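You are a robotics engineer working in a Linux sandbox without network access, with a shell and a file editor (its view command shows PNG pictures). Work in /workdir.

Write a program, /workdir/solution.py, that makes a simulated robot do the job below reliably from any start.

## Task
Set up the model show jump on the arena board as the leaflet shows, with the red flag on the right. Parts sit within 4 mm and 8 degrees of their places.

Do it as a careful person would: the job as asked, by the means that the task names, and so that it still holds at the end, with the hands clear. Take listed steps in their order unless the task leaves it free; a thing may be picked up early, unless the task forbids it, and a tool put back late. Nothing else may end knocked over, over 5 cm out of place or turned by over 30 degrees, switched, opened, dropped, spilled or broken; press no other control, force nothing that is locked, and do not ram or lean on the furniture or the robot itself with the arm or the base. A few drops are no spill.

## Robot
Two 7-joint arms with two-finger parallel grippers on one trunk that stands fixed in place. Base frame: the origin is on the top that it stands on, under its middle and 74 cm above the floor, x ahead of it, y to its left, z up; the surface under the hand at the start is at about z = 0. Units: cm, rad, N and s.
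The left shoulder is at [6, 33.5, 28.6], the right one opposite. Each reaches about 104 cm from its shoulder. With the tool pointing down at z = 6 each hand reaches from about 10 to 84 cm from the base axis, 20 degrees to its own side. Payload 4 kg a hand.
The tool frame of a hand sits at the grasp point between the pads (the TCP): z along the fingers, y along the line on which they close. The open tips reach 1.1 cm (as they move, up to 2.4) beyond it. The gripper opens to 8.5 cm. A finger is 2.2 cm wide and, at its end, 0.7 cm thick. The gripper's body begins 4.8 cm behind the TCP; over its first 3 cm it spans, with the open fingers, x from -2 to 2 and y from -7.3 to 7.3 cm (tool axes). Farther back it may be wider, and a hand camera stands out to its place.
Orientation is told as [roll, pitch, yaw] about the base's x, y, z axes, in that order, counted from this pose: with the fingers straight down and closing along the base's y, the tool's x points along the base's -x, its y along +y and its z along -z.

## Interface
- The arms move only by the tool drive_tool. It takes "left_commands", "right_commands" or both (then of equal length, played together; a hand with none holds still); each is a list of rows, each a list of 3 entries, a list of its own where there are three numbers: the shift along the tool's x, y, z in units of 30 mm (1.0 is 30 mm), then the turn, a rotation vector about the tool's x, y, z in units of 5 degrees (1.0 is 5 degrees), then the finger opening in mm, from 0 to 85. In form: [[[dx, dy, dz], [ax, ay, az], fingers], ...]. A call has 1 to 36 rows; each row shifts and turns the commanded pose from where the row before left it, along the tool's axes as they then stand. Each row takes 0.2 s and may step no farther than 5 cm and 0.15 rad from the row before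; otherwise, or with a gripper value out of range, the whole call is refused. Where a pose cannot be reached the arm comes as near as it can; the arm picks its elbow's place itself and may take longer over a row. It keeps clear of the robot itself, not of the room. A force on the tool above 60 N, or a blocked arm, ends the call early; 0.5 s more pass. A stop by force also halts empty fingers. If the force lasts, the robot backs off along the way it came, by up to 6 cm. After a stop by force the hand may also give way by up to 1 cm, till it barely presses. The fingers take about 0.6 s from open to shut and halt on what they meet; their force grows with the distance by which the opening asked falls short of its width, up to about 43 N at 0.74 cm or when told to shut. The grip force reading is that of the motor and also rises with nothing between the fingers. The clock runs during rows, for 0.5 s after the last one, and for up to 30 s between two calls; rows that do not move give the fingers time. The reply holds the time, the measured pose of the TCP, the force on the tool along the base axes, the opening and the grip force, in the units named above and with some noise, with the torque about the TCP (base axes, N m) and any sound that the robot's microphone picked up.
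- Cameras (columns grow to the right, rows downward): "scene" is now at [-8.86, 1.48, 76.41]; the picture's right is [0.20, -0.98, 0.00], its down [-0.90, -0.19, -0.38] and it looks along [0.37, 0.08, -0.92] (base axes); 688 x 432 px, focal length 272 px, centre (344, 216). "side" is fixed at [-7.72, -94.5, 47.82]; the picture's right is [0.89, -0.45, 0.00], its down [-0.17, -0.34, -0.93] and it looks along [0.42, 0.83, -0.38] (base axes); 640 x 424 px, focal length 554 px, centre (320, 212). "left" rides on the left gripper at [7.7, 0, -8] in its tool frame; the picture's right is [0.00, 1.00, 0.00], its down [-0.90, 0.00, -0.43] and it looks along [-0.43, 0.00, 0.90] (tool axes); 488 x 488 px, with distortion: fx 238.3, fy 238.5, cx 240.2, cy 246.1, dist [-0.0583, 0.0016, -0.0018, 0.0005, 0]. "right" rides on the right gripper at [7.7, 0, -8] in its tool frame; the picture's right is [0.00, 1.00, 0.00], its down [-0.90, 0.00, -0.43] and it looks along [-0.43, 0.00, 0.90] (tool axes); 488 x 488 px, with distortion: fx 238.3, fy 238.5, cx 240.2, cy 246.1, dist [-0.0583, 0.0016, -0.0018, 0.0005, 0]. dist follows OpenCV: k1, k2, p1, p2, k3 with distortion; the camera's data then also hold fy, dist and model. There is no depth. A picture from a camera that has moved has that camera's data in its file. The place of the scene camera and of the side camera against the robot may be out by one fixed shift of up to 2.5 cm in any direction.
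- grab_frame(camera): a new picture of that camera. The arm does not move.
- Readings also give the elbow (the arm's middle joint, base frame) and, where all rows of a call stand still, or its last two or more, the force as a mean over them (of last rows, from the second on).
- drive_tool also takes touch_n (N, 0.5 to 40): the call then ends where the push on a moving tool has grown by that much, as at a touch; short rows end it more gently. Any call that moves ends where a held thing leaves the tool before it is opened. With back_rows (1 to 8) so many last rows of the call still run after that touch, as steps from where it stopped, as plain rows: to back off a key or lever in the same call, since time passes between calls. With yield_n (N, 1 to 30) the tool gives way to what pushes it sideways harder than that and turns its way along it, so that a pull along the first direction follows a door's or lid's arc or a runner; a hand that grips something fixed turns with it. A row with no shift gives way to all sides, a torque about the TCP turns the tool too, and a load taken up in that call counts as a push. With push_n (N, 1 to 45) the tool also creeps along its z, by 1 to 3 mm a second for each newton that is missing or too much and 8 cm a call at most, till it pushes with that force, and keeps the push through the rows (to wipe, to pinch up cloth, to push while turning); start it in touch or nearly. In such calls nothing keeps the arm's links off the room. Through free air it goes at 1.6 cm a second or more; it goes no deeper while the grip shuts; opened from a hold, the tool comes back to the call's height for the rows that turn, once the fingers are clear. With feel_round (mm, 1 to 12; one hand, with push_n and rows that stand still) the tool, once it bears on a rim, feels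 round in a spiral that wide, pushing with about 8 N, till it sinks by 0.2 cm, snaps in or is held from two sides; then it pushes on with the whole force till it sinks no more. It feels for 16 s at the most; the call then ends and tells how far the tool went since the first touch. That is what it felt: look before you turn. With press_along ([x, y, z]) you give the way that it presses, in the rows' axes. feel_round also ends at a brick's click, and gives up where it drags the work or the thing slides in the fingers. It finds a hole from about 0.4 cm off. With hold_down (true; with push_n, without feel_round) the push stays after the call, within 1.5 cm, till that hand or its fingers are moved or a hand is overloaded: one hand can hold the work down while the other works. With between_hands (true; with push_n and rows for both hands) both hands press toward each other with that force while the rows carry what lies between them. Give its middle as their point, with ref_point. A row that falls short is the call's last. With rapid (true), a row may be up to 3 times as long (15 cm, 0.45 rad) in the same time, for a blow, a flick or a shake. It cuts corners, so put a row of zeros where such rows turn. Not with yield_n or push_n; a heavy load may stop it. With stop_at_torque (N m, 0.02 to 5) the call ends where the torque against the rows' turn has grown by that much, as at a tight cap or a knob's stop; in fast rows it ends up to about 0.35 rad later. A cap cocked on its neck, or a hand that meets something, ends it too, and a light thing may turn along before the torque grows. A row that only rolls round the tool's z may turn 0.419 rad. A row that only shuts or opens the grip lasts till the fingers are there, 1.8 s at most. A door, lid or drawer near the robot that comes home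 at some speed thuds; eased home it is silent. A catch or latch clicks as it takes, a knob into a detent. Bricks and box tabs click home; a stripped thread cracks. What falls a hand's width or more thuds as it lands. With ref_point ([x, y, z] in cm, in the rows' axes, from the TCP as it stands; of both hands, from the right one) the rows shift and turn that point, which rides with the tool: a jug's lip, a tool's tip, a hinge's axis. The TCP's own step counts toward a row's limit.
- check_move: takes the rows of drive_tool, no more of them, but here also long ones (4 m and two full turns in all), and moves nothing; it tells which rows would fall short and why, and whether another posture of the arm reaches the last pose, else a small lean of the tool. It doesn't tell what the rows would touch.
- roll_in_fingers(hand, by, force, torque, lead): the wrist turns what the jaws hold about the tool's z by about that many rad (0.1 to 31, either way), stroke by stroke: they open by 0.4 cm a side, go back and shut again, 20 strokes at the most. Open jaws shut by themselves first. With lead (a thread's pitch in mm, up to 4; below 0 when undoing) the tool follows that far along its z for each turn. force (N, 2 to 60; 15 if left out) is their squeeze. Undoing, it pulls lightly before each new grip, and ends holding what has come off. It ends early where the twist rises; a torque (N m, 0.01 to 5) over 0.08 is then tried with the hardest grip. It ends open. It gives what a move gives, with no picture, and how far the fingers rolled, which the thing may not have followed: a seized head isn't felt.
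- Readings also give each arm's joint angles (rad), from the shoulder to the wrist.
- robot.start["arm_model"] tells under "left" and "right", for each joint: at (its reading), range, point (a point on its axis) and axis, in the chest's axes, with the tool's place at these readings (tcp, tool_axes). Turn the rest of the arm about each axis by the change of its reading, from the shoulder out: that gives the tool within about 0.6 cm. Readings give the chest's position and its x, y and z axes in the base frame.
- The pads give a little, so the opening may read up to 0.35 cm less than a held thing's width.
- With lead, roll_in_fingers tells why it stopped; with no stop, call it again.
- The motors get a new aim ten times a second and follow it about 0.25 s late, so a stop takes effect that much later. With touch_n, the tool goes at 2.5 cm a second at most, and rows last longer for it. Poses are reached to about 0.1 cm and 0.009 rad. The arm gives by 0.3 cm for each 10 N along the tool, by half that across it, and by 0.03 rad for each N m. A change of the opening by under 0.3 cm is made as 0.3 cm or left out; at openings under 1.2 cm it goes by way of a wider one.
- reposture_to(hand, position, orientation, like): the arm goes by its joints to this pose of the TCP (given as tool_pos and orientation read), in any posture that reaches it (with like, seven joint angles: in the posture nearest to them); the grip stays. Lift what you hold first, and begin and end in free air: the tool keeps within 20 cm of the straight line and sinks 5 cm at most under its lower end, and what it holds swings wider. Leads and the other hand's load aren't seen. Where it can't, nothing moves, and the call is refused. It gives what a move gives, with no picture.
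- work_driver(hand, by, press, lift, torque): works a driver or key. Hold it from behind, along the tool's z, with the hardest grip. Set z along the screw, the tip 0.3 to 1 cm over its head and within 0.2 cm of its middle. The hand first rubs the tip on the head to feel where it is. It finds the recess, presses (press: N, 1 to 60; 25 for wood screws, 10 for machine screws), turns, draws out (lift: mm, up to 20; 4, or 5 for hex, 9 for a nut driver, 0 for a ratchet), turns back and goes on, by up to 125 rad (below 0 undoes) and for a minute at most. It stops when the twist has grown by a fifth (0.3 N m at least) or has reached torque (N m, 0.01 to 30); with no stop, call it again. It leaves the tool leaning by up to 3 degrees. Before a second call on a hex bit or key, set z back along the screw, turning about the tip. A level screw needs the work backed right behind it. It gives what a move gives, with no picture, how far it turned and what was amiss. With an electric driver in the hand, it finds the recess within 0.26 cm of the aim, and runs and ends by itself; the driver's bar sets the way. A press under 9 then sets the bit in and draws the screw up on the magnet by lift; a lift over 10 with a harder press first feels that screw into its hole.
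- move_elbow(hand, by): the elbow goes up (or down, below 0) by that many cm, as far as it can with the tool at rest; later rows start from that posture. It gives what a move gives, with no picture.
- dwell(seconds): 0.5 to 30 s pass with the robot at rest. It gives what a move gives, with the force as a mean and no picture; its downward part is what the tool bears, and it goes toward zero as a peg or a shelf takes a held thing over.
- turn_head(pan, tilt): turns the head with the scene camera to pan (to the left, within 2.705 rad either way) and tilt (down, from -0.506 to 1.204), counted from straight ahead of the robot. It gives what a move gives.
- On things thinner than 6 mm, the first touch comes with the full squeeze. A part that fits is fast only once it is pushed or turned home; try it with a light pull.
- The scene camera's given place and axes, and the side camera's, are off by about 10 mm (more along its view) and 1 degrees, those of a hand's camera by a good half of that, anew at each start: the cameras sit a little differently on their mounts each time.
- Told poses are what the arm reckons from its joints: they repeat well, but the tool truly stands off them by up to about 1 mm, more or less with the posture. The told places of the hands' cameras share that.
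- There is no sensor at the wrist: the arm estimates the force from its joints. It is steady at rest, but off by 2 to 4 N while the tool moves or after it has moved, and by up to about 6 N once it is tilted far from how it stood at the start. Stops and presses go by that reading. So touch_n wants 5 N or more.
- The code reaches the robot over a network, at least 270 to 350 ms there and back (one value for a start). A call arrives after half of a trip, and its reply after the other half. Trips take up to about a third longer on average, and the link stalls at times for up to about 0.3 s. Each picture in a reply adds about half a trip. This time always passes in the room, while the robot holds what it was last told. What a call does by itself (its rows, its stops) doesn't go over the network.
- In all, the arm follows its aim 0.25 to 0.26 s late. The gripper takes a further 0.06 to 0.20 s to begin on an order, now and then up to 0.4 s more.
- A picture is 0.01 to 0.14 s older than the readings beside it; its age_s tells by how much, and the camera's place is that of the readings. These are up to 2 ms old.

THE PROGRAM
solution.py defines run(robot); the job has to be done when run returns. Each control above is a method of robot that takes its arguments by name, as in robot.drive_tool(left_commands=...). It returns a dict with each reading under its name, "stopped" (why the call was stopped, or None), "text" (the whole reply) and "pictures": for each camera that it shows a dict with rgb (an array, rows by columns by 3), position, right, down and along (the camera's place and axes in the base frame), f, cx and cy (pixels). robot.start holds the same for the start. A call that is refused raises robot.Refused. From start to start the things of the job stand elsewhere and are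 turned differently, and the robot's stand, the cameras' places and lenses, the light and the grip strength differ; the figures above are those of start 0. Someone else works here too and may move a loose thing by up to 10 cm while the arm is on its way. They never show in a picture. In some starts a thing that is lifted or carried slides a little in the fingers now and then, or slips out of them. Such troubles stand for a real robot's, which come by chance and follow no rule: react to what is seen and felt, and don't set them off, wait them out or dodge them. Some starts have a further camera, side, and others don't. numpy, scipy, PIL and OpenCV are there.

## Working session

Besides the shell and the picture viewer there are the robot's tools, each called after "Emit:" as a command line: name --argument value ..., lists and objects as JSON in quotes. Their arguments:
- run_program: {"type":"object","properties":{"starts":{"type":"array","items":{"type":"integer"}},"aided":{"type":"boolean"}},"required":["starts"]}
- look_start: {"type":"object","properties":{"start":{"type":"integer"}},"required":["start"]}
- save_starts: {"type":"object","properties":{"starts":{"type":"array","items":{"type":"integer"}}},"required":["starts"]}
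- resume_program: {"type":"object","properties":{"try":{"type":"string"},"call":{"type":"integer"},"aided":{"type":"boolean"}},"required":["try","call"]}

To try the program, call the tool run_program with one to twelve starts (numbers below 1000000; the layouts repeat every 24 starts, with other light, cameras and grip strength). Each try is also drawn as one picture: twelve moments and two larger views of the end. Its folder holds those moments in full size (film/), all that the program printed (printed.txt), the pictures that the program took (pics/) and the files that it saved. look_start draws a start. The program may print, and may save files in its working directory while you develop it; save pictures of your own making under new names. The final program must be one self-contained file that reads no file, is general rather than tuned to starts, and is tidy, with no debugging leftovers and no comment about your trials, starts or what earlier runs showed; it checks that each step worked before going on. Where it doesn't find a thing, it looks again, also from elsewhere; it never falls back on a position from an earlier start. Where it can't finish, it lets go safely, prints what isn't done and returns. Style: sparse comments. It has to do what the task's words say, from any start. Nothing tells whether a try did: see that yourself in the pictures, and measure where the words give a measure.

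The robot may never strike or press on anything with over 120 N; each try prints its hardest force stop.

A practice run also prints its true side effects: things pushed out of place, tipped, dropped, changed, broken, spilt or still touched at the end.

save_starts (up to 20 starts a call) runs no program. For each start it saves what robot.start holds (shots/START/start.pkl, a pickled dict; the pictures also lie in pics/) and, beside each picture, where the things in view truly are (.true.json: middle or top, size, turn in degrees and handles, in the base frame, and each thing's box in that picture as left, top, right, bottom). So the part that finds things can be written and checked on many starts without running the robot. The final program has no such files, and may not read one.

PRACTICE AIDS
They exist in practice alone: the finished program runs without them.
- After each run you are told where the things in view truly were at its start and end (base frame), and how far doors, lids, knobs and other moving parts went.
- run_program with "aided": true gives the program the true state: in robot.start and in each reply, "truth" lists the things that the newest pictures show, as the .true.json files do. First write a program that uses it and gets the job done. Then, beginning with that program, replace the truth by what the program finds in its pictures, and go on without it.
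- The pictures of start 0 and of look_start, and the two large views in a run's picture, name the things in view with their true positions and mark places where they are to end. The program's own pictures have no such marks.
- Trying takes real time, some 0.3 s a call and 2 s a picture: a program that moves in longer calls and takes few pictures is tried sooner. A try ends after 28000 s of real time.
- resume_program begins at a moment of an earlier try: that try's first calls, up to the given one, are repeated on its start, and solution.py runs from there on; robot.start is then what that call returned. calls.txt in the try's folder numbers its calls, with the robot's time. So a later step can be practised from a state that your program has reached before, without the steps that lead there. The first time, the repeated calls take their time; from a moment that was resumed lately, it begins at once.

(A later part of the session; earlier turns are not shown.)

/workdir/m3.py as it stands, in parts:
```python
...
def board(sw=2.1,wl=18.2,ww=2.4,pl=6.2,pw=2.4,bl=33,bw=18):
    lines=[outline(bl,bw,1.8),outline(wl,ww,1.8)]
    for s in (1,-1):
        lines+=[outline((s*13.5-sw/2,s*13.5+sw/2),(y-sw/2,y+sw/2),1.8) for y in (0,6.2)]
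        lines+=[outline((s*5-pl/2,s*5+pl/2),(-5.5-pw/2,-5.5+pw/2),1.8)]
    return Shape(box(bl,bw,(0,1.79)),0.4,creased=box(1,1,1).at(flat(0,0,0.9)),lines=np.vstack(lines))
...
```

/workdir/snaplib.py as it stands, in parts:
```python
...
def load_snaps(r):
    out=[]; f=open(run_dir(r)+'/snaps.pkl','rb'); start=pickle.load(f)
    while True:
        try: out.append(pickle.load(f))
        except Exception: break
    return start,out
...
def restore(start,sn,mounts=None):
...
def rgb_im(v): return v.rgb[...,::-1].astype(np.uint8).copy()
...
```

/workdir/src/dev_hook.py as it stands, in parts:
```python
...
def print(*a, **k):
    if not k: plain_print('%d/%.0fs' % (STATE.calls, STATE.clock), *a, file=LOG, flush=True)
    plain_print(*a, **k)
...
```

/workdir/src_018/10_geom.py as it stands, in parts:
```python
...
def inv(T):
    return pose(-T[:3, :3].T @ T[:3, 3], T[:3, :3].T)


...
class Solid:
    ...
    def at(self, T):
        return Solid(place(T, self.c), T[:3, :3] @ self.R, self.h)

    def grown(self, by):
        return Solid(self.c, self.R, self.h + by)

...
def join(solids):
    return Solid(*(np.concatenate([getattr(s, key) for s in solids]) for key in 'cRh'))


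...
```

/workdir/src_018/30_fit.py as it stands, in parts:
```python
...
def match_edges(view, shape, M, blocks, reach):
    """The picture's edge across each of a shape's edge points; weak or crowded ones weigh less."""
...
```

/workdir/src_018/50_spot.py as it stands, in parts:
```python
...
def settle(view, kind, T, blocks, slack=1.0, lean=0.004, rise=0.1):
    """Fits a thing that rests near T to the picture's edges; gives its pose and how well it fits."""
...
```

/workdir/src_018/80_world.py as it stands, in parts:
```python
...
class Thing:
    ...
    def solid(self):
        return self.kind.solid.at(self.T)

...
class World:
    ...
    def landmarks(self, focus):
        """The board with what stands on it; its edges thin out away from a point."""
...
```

```bash
cd /workdir && cat truthlib.py devlib.py | head -70; cat > b1.py <<'E'
from snaplib import *
import sys
cases=[('030_start1026',23),('030_start1026',56),('030_start1021',31),('030_start1021',79),('028_start96',35),('028_start103',57)]
ims=[]
for r,i in cases:
    start,sn=load_snaps('runs/'+r); s=sn[i]
    job,arm,v=restore(start,s); w=job.world
    ball=min((x for x in w.slots if not x.filled),key=lambda x:np.linalg.norm((w.board@x.at-arm.tool@arm.hold)[:3,3]))
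    v.robot+=ball.kind.solid.at(arm.tool@arm.hold).grown(0.15)
    focus=ball.at[:3,3]+ball.entry*Z
    marks,blocks=w.landmarks(focus),join([v.robot]+[t.solid for t in w.loose])
    T,score=settle(v,marks,w.board,blocks,0.3)
    m=match_edges(v,marks.shape,inv(v.T)@T,blocks.at(inv(v.T)),1.5)
    print(r,i,ball.name,'score %.2f'%score,len(m.p),(T-w.board)[:3,3].round(2),'strength pct',np.percentile(m.strength,[25,50,75]).round(1) if len(m.p) else None)
    im=rgb_im(v); im=cv2.resize(im,None,fx=1.3,fy=1.3,interpolation=cv2.INTER_CUBIC)
    for uv,n,o,st in zip(m.uv,m.normal,m.off,m.strength):
        u=(uv-o*n+0.5)*1.3-0.5
        cv2.circle(im,tuple(np.rint(u).astype(int)),1,(0,255,0) if abs(o)<0.9 and st>8 else (0,255,255) if abs(o)<0.9 else (0,0,255),-1)
    ims.append(im)
cv2.imwrite('v/b1.png',np.vstack([np.hstack(ims[:3]),np.hstack(ims[3:])]))
E
export OMP_NUM_THREADS=1; python b1.py; grep -n "def settle" -A22 src/50_spot.py
```

```text
from devlib import *
from scipy.optimize import least_squares
def kind_of(n):
    return {'arena board':BOARD,'short standard':STANDARD['short'],'tall standard':STANDARD['tall'],'jump cup':CUP,'red striped pole':POLE['short'],'blue striped pole':POLE['tall'],'brick wall':WALL,'flower planter':PLANTER,'white flag':FLAG[-1],'red flag':FLAG[1]}.get(n)
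def true_pose(t):
    k=kind_of(t['name'])
    return flat(*t['centre'],rad(t['yaw']))@pose(-k.middle)
def robot_solids(st,kin,cam):
    out=[TRUNK]
    for h in HANDS:
        T=tool_of(st,h); w=st[h+'_grip_width']
        out+=[kin[h].base]
        out+=[(finger_solid(w)+PALM).at(T)] if h==cam else [hand_solid(w).at(T),kin[h].links(np.array(st[h+'_joint angles']))]
    return join(out)
def kin_of(d):
    chest=pose(d['chest position'],np.array(d['chest axes']).T)
    return {h:Kinematics(d['arm_model'][h],chest) for h in HANDS}
def load_start(s):
    d=pickle.load(open(f'/workdir/shots/{s}/start.pkl','rb')); tr={}
    for c in ('scene','left','right','side'):
        f=glob.glob(f'/workdir/shots/{s}/pics/*{c}*.true.json')
        j=json.load(open(f[0])); tr[c]=j if isinstance(j,list) else j.get('things',j)
    return d,tr
import pickle,time,glob,json,sys
for _f in sorted(glob.glob('/workdir/src/[0-9]*.py')): exec(compile(open(_f).read(),_f,'exec'))
np.set_printoptions(precision=3,suppress=True,linewidth=160)
def tool_of(st,h): return pose(st[h+'_tool_pos'],Rotation.from_euler('xyz',st[h+'_orientation']).as_matrix()@DOWN)
def overlay(view,items,centre=None,half=None,size=600,gamma=1.0,flip=True,blocks=None):
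    """items: (shape,T,colour)"""
    pts=[shown_edges(view,s,inv(view.T)@T,None if blocks is None else blocks.at(inv(view.T)))[1] for s,T,c in items]
    allp=np.vstack(pts) if pts else np.zeros((0,2))
    if centre is None: centre=(allp.min(0)+allp.max(0))/2 if len(allp) else view.size/2
    if half is None: half=np.ptp(allp,axis=0).max()/2+12 if len(allp) else 200
    k=size/(2*half); s=-1 if flip else 1
    A=np.array([[s*k,0,size/2-s*k*centre[0]],[0,s*k,size/2-s*k*centre[1]]])
    im=cv2.warpAffine((255*(view.rgb[...,::-1]/255)**gamma).astype(np.uint8),A,(size,size),flags=cv2.INTER_CUBIC)
    for p,(sh,T,c) in zip(pts,items):
        for u in p@A[:,:2].T+A[:,2]: cv2.circle(im,(int(u[0]*16),int(u[1]*16)),16,c,-1,cv2.LINE_AA,4)
    return im
def sheet(ims,n,name='v/a.png'):
    ims=list(ims)
    while len(ims)%n: ims.append(ims[0]*0)
    cv2.imwrite('/workdir/'+name,np.vstack([np.hstack(ims[i:i+n]) for i in range(0,len(ims),n)]))
def rectify(view,T,a,b,k,ticks=1.0,gamma=1.0):
    """plane z=0 of T; a,b spans of x,y; y up"""
    xs=np.arange(a[0],a[1],1/k); ys=np.arange(b[1],b[0],-1/k)
    A,B=np.meshgrid(xs,ys)
    uv=view.project(place(T,np.stack([A,B,0*A],-1))).astype(np.float32)
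    im=cv2.remap((255*(view.rgb[...,::-1]/255)**gamma).astype(np.uint8),uv[...,0],uv[...,1],cv2.INTER_CUBIC)
    for x in np.arange(np.ceil(a[0]/ticks),a[1]/ticks)*ticks:
        c=int(round((x-a[0])*k)); 
        if c<im.shape[1]: im[::4,c]=(255,0,255); cv2.putText(im,'%g'%x,(c,10),0,.35,(255,0,0))
    for y in np.arange(np.ceil(b[0]/ticks),b[1]/ticks)*ticks:
        c=int(round((b[1]-y)*k)); 
        if c<im.shape[0]: im[c,::4]=(255,0,255); cv2.putText(im,'%g'%y,(0,c),0,.35,(255,0,0))
    return im
def plan_view(items,size=500,k=3.0,c=(25,0)):
    """items: (solid,colour); top view"""
    im=np.full((size,size,3),255,np.uint8); P=lambda p:(int(size/2-k*(p[1]-c[1])),int(size/2-k*(p[0]-c[0])))
    for sol,col in items:
        for cs in sol.corners(): cv2.polylines(im,[cv2.convexHull(np.array([P(p) for p in cs]))],True,col,1)
    im[0]=0; im[:,0]=0
    return im
def job_view(job,extra=(),**kw):
    return plan_view([(job.world.things(),(0,120,0)),(job.world.fixtures(0),(128,128,128))]+[(a.body(),(255,0,0)) for a in job.arms]+[(s,(0,0,255)) for s in extra],**kw)
030_start1026 23 the left planter score 0.48 96 [-0.01  0.01 -0.04] strength pct [ 7.  29.1 43.5]
030_start1026 56 the left planter score 0.50 74 [ 0.01 -0.01 -0.03] strength pct [ 5.  33.  47.4]
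030_start1021 31 the right planter score 0.45 72 [-0.   -0.05 -0.03] strength pct [ 9.6 26.8 35.5]
030_start1021 79 the cup on the right short standard score 0.00 0 [0. 0. 0.] strength pct None
028_start96 35 the left planter score 0.50 80 [ 0.01  0.02 -0.04] strength pct [22.  38.5 64.9]
028_start103 57 the right short standard score 0.45 45 [ 0.   -0.01 -0.06] strength pct [ 4.4 25.8 51.2]
99:def settle(view, kind, T, blocks, slack=1.0, lean=0.004, rise=0.1):
100-    """Fits a thing that rests near T to the picture's edges; gives its pose and how well it fits."""
101-    middle = place(T, kind.middle)
102-    scale = view.f[0] / np.linalg.norm(middle - view.eye)
103-
104-    def moved(x):
105-        return pose(middle) @ nudge(x) @ pose(-middle) @ T
106-
107-    sigma = [slack, slack, rise + 10 * lean, lean, lean, 1.5 * slack / max(kind.radius, 4)]
108-    reaches = np.maximum(np.array([0.7, 0.45, 0.3, 0.15, 0, 0]) * min(slack * scale, 14), [2.5, 2.5, 2, 2, 1.5, 1.5])
109-    fit = fit_edges([(view, kind.shape, blocks)], lambda x: [inv(view.T) @ moved(x)], sigma, reaches)
110-    return moved(fit.x), fit.score[0]
111-
112-
113-def misfits(view, kind, poses, clear):
114-    """How badly each pose explains the picture, if faces that look one way, each hollow and its ground have one shade.
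115-
116-    Where a pose puts flowers, any shades will do, at a fixed cost.
117-    """
118-    uv = view.project(np.vstack([place(T, kind.corners) for T in poses]))
119-    low, high = np.clip(uv.min(0) - 4, 0, view.size - 9), np.clip(uv.max(0) + 4, 8, view.size - 1)
120-    step = max(np.sqrt((high - low).prod()) / (56 if kind.radius < 4 else 90), 0.4)
121-    grid = np.stack(np.meshgrid(*(np.arange(a, b, step) for a, b in zip(low, high))), -1)
```

View /workdir/v/b1.png

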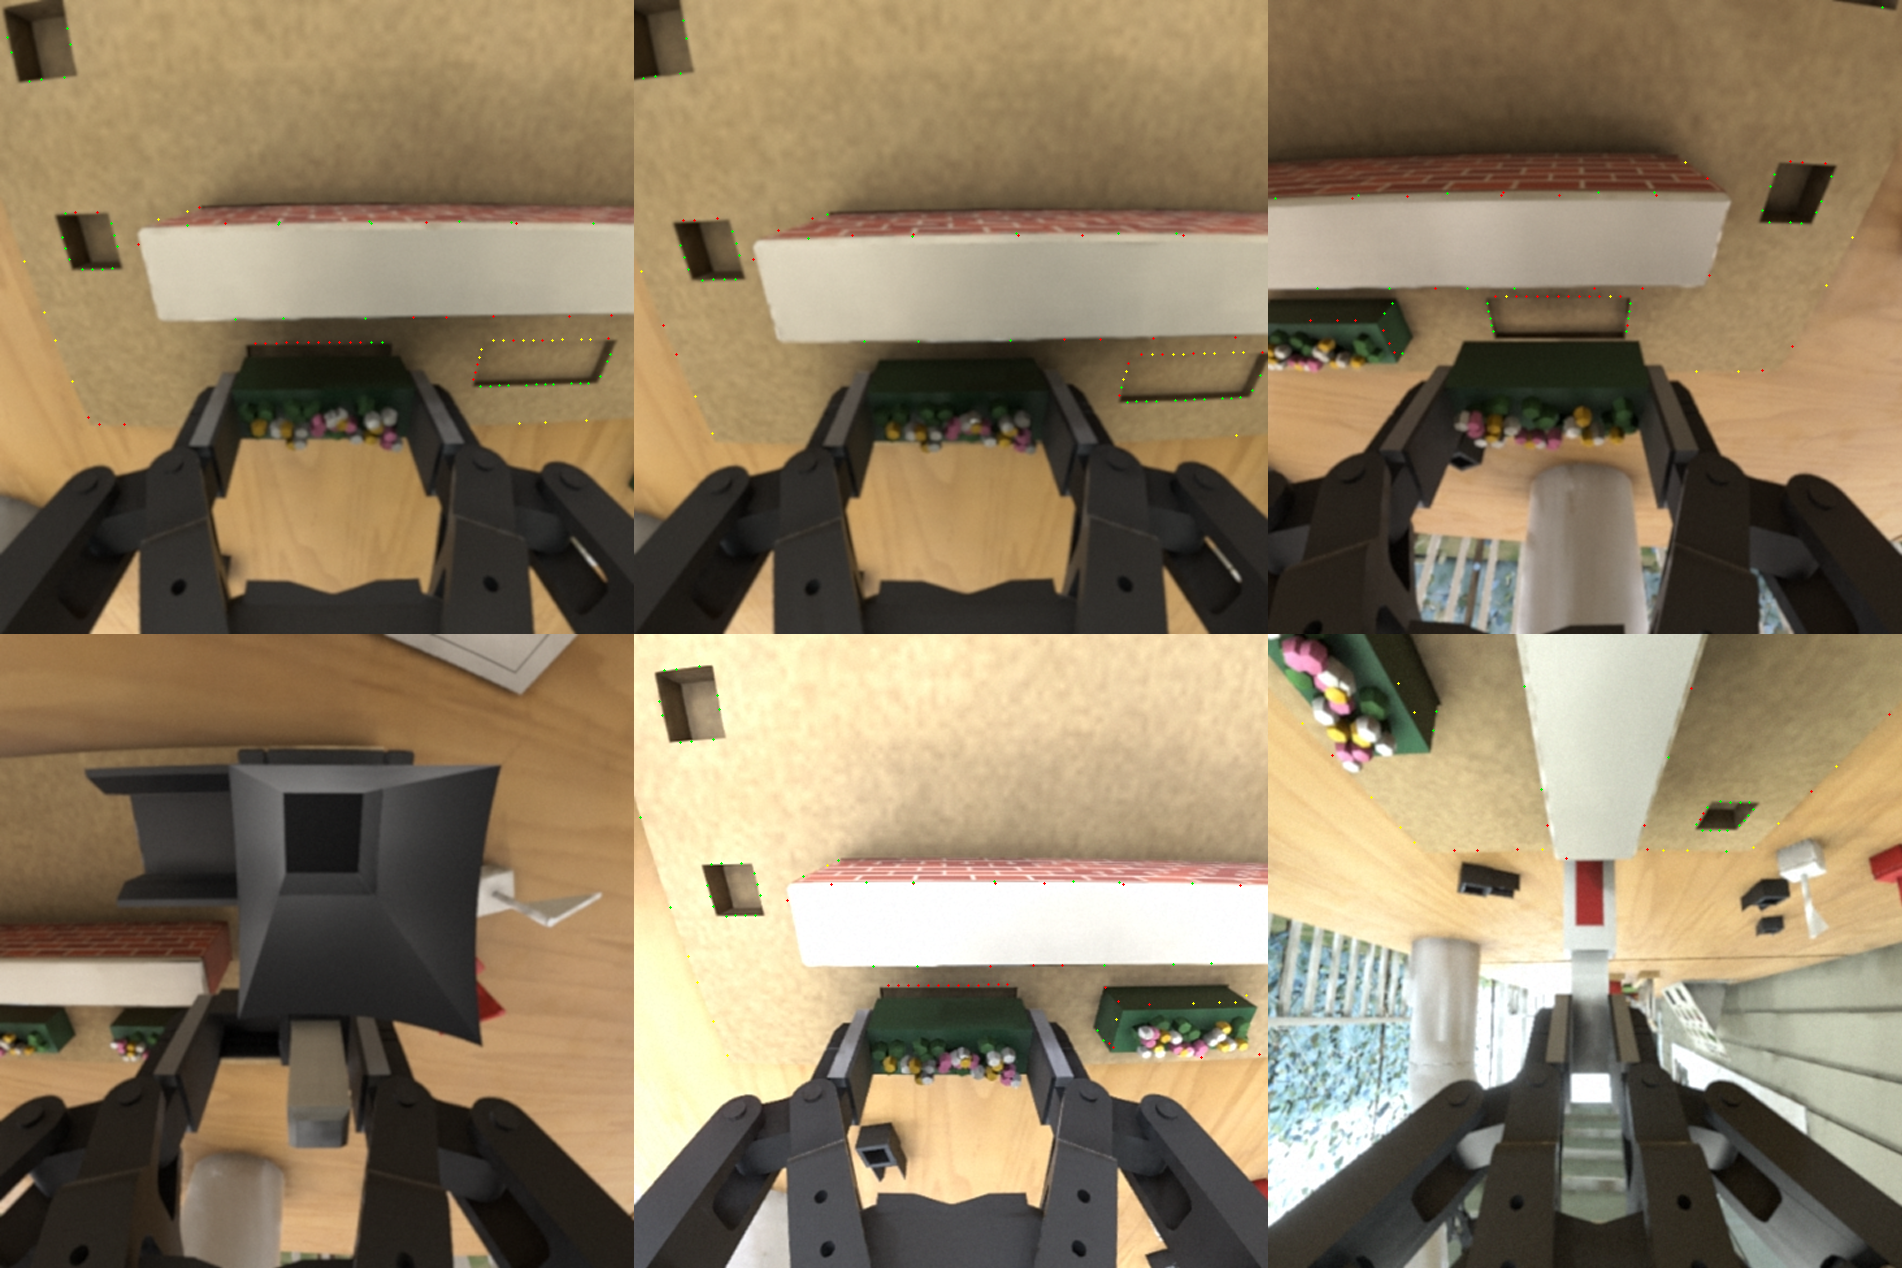

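```bash
cd /workdir && cat > cs.py <<'E'
import sys,glob,json,cv2,numpy as np,os
d,a,b=sys.argv[1],int(sys.argv[2]),int(sys.argv[3]); n=int(sys.argv[4]) if len(sys.argv)>4 else 6; step=int(sys.argv[5]) if len(sys.argv)>5 else 1
fs=sorted(f for f in glob.glob('runs/%s/pics/*.png'%d) if not os.path.basename(f).startswith('000'))
fs.sort(key=lambda f:int(os.path.basename(f).split('_')[0]))
calls=[l.split() for l in open('runs/%s/calls.txt'%d) if 'grab_frame' in l]
print(len(fs),len(calls))
S=1900//n; ims=[]
for i in range(a,min(b,len(fs)),step):
    im=cv2.resize(cv2.imread(fs[i]),(S,S),interpolation=cv2.INTER_AREA); j=json.load(open(fs[i][:-3]+'json'))
    cv2.putText(im,'%d c%s %ss %s'%(i,calls[i][0],calls[i][1].split('.')[0],os.path.basename(fs[i]).split('_')[1][0]),(3,16),0,.55,(255,0,255),2)
    cv2.putText(im,'%.0f %.0f %.1f'%tuple(j['position']),(3,S-6),0,.5,(0,255,255),1); ims.append(im)
while len(ims)%n: ims.append(ims[0]*0)
cv2.imwrite('v/cs.png',np.vstack([np.hstack(ims[i:i+n]) for i in range(0,len(ims),n)]))
E
python cs.py 029_start1014 38 86 8
```

```text
141 141
```

View /workdir/v/cs.png

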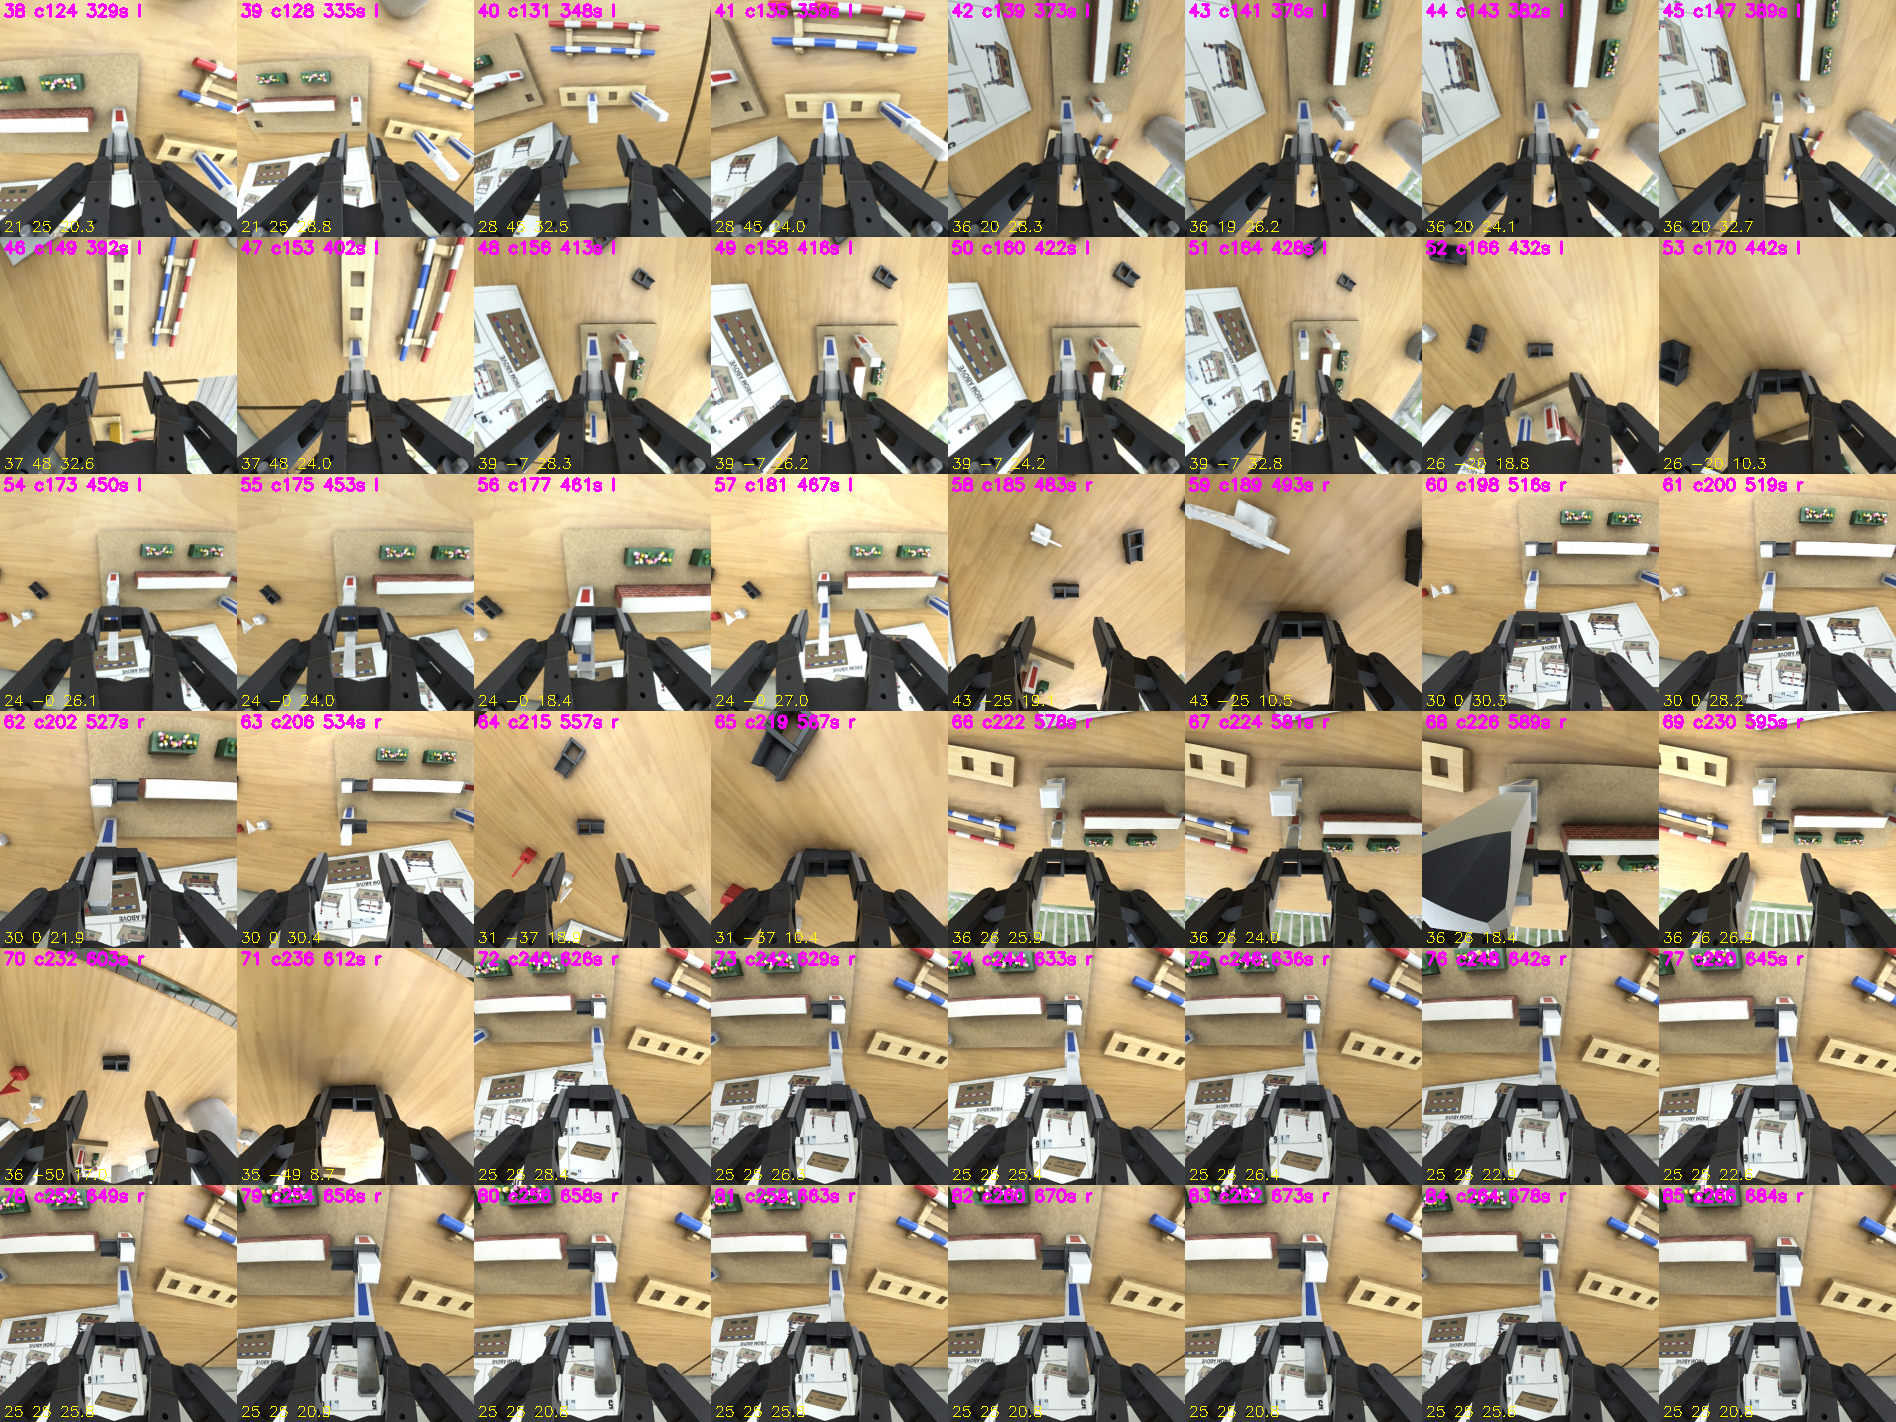

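```bash
cd /workdir && python cs.py 029_start1014 86 134 8; cp v/cs.png v/cs2.png; python cs.py 029_start1014 70 82 4; sed -n 236,300p runs/029_start1014/calls.txt | tr '\n' ';'
```

```text
141 141
141 141
236 612.6 s grab_frame;237 615.3 s drive_tool;238 623.7 s drive_tool;239 626.1 s drive_tool;240 626.5 s grab_frame;241 629.2 s drive_tool;242 629.7 s grab_frame;243 633.6 s drive_tool;244 633.9 s grab_frame;245 636.2 s drive_tool;246 636.7 s grab_frame;247 642.4 s drive_tool;248 642.9 s grab_frame;249 645.2 s drive_tool;250 645.6 s grab_frame;251 649.0 s drive_tool;252 649.4 s grab_frame;253 655.7 s drive_tool;254 656.1 s grab_frame;255 658.3 s drive_tool;256 658.7 s grab_frame;257 663.0 s drive_tool;258 663.4 s grab_frame;259 669.9 s drive_tool;260 670.3 s grab_frame;261 672.5 s drive_tool;262 673.0 s grab_frame;263 678.0 s drive_tool;264 678.4 s grab_frame;265 684.5 s drive_tool;266 684.9 s grab_frame;267 687.2 s drive_tool;268 687.6 s grab_frame;269 692.4 s drive_tool;270 692.9 s grab_frame;271 699.6 s drive_tool;272 700.0 s grab_frame;273 702.4 s drive_tool;274 702.7 s grab_frame;275 707.2 s drive_tool;276 707.5 s grab_frame;277 713.8 s drive_tool;278 714.2 s grab_frame;279 716.5 s drive_tool;280 716.9 s grab_frame;281 726.0 s drive_tool;282 730.9 s drive_tool;283 731.2 s grab_frame;284 736.8 s drive_tool;285 737.9 s drive_tool;286 739.6 s drive_tool;287 742.0 s drive_tool;288 742.3 s grab_frame;289 750.3 s drive_tool;290 758.4 s drive_tool;291 758.8 s grab_frame;292 761.2 s drive_tool;293 766.0 s drive_tool;294 768.4 s drive_tool;295 768.9 s grab_frame;296 771.6 s drive_tool;297 777.0 s drive_tool;298 777.4 s grab_frame;299 780.2 s drive_tool;300 780.5 s grab_frame;
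```

View /workdir/v/cs.png

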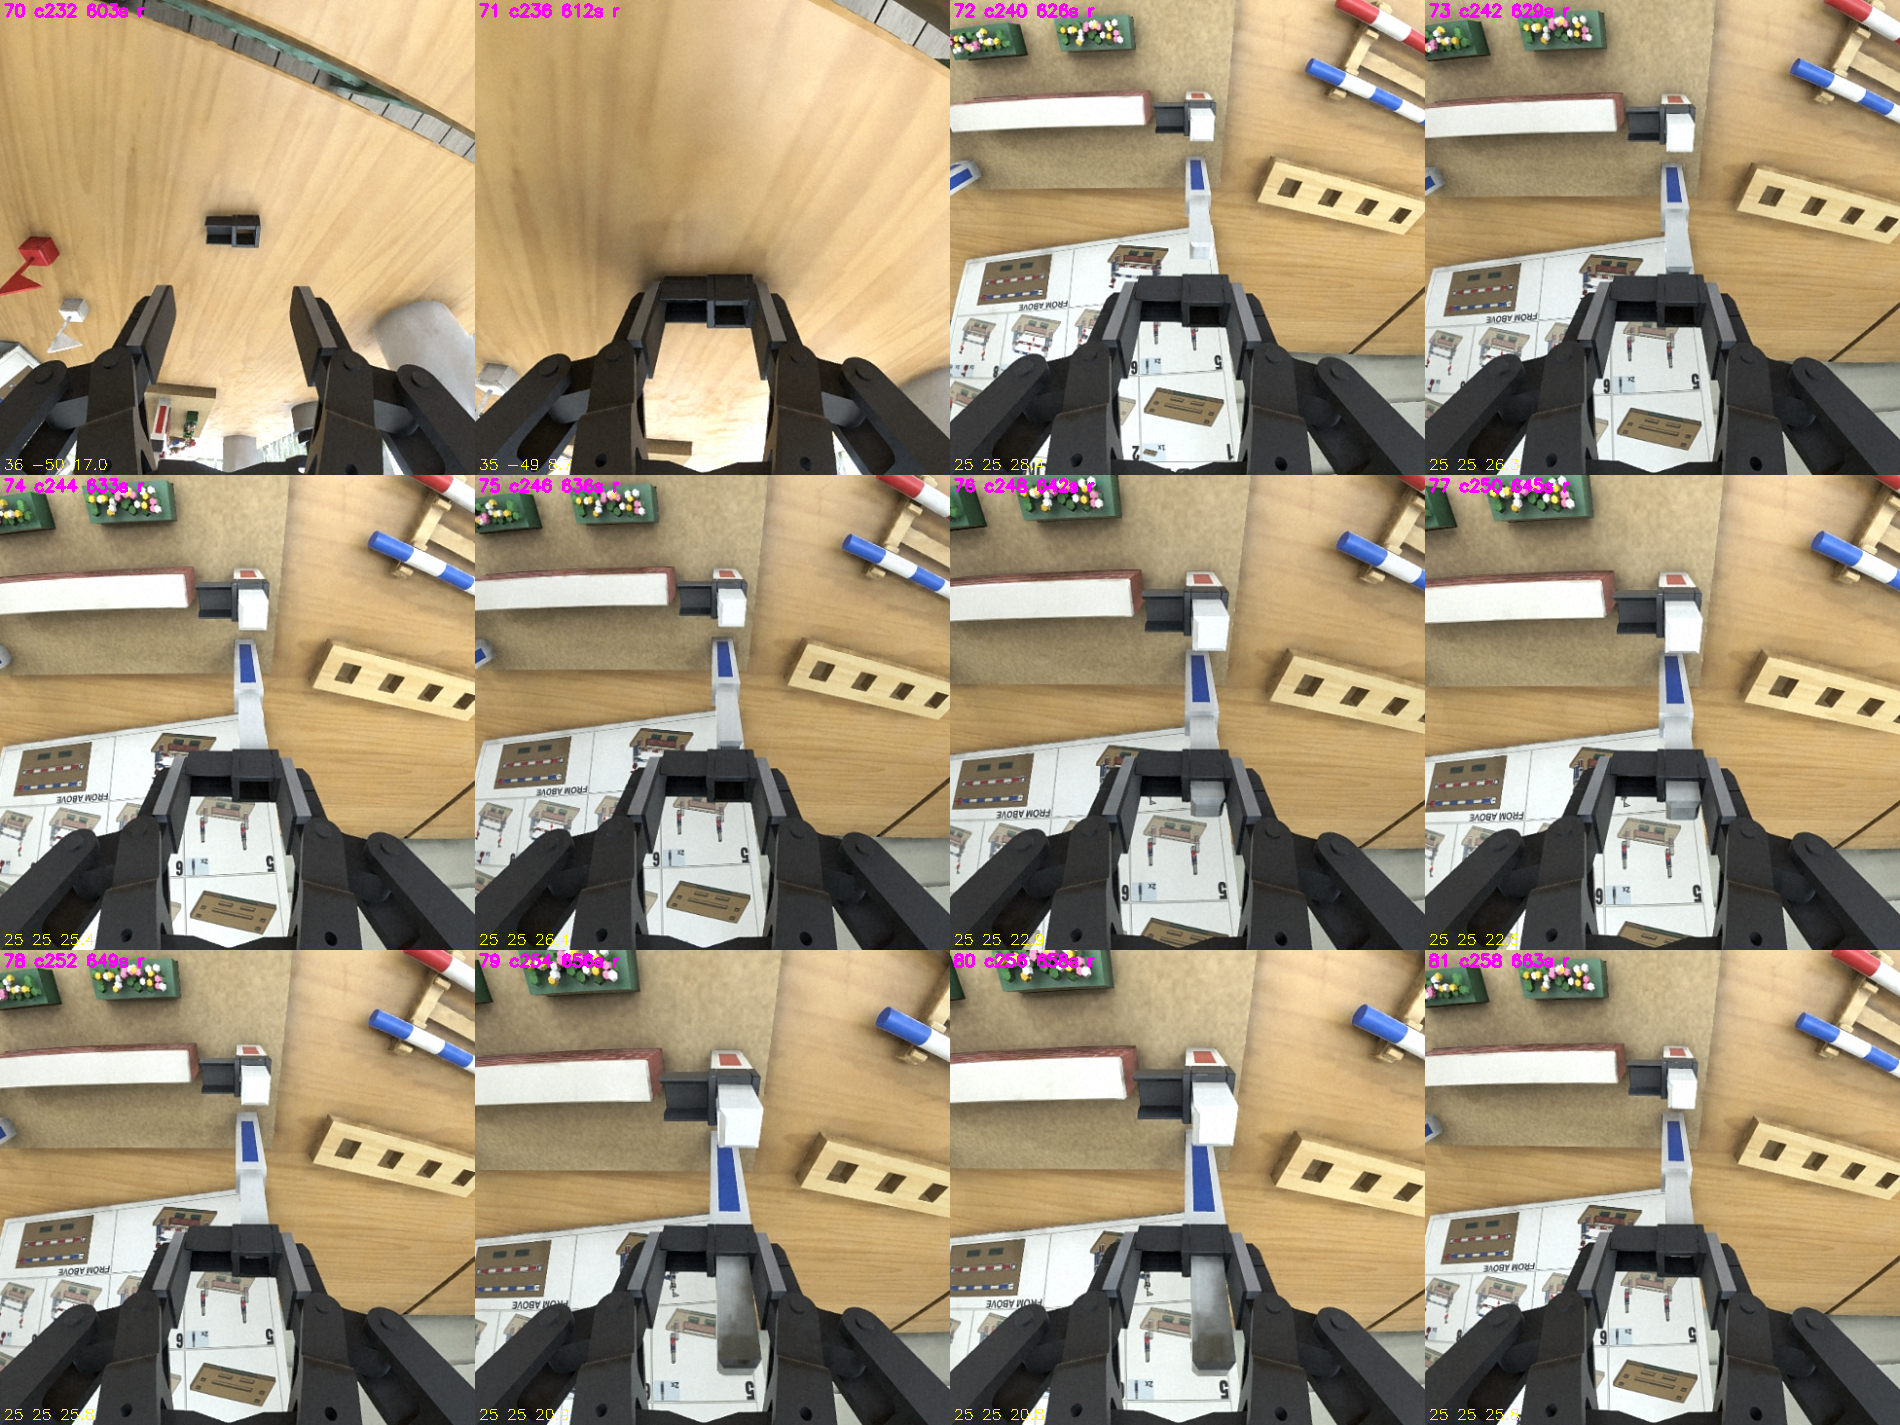

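View /workdir/v/cs2.png

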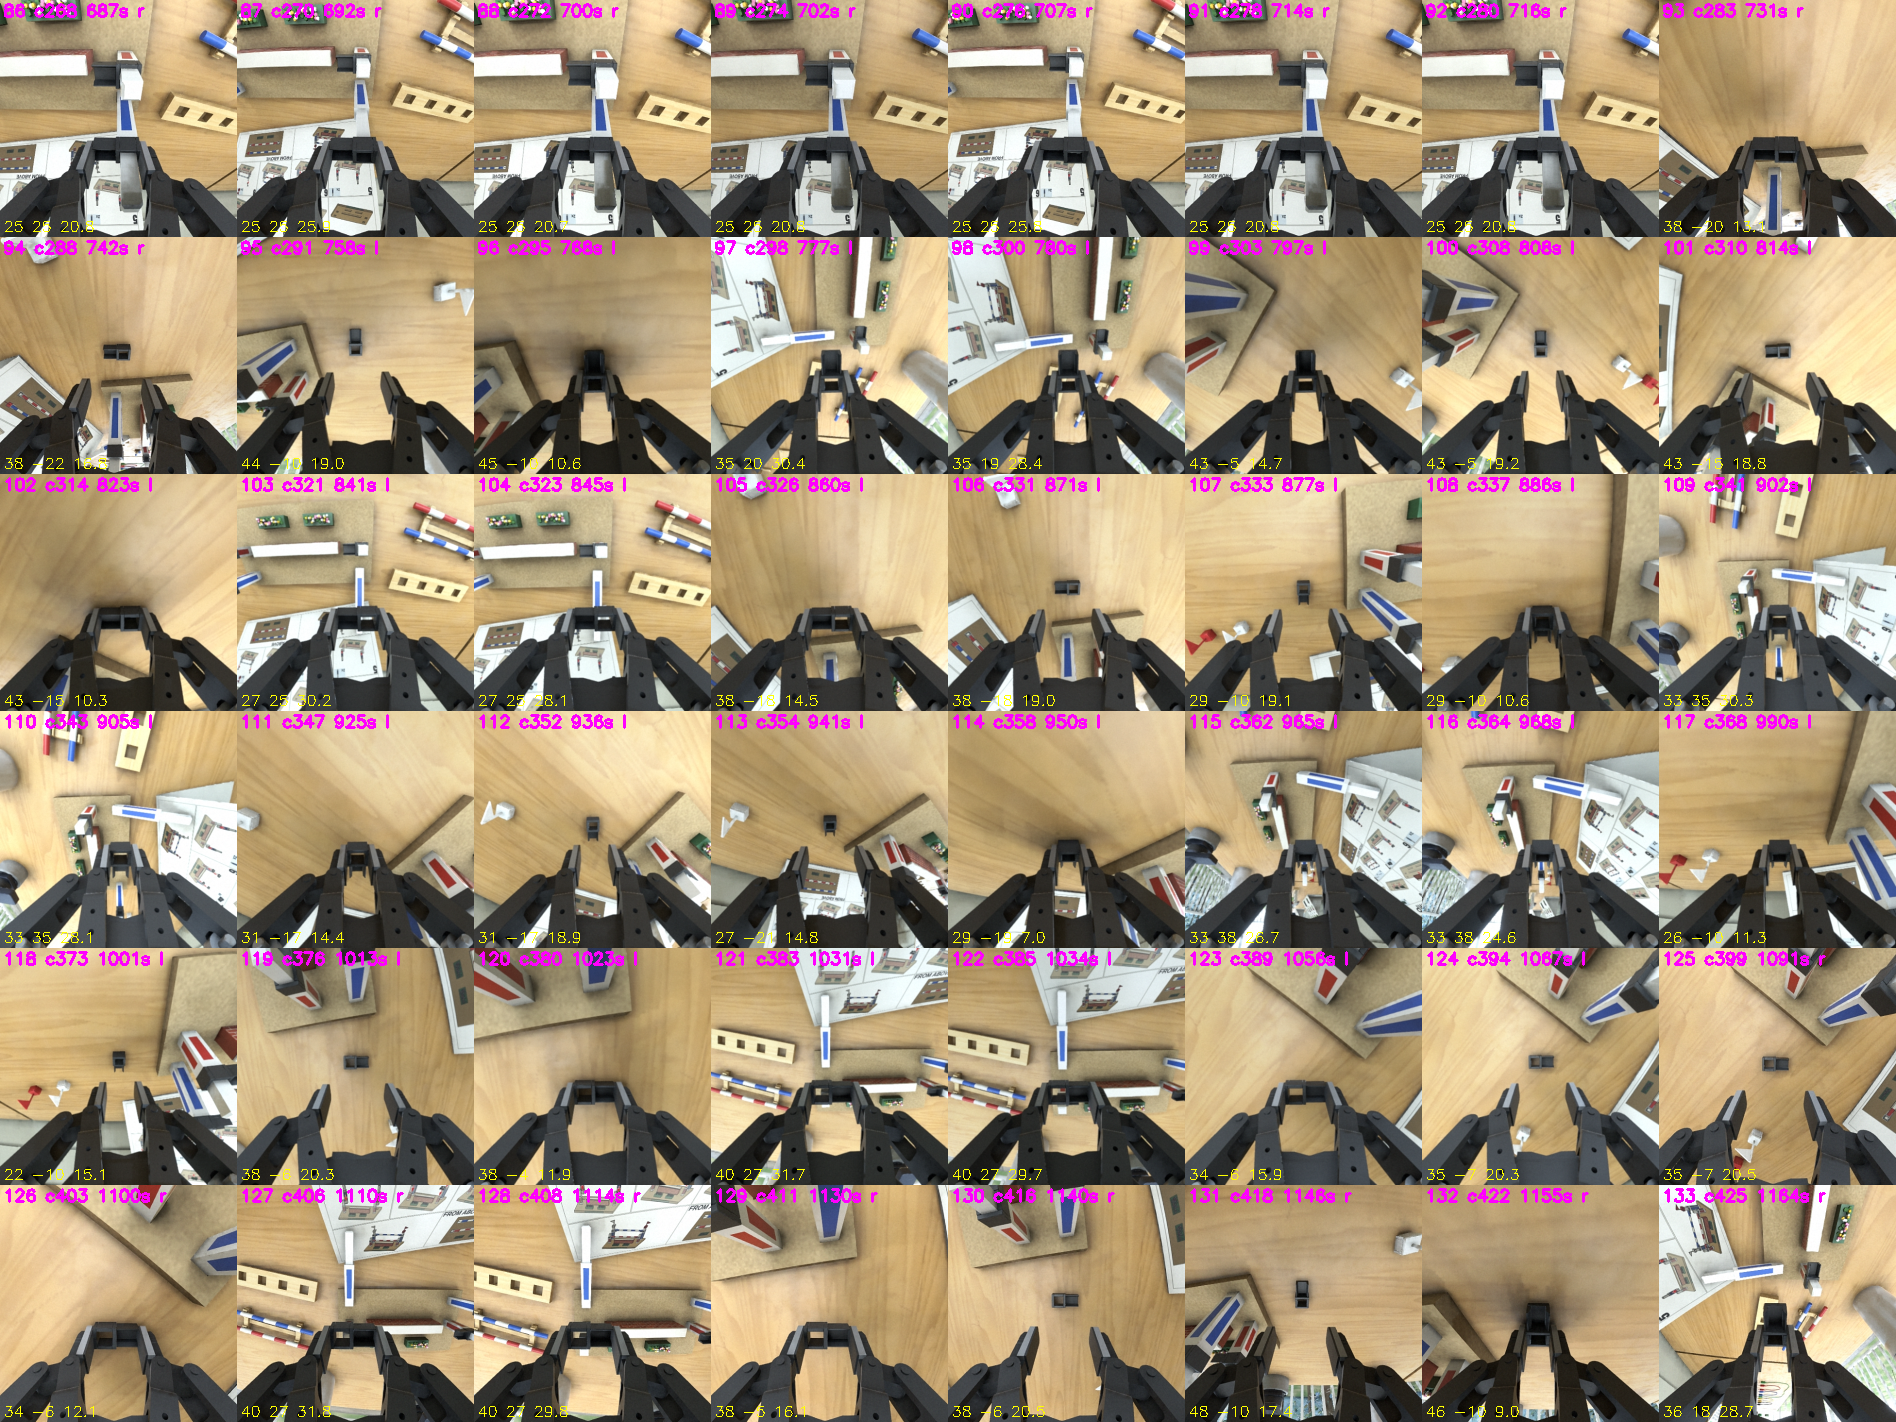

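```bash
cd /workdir && python cs.py 029_start1021 70 118 8; cp v/cs.png v/cs2.png; python cs.py 029_start1023 76 132 8
```

```text
164 164
170 170
```

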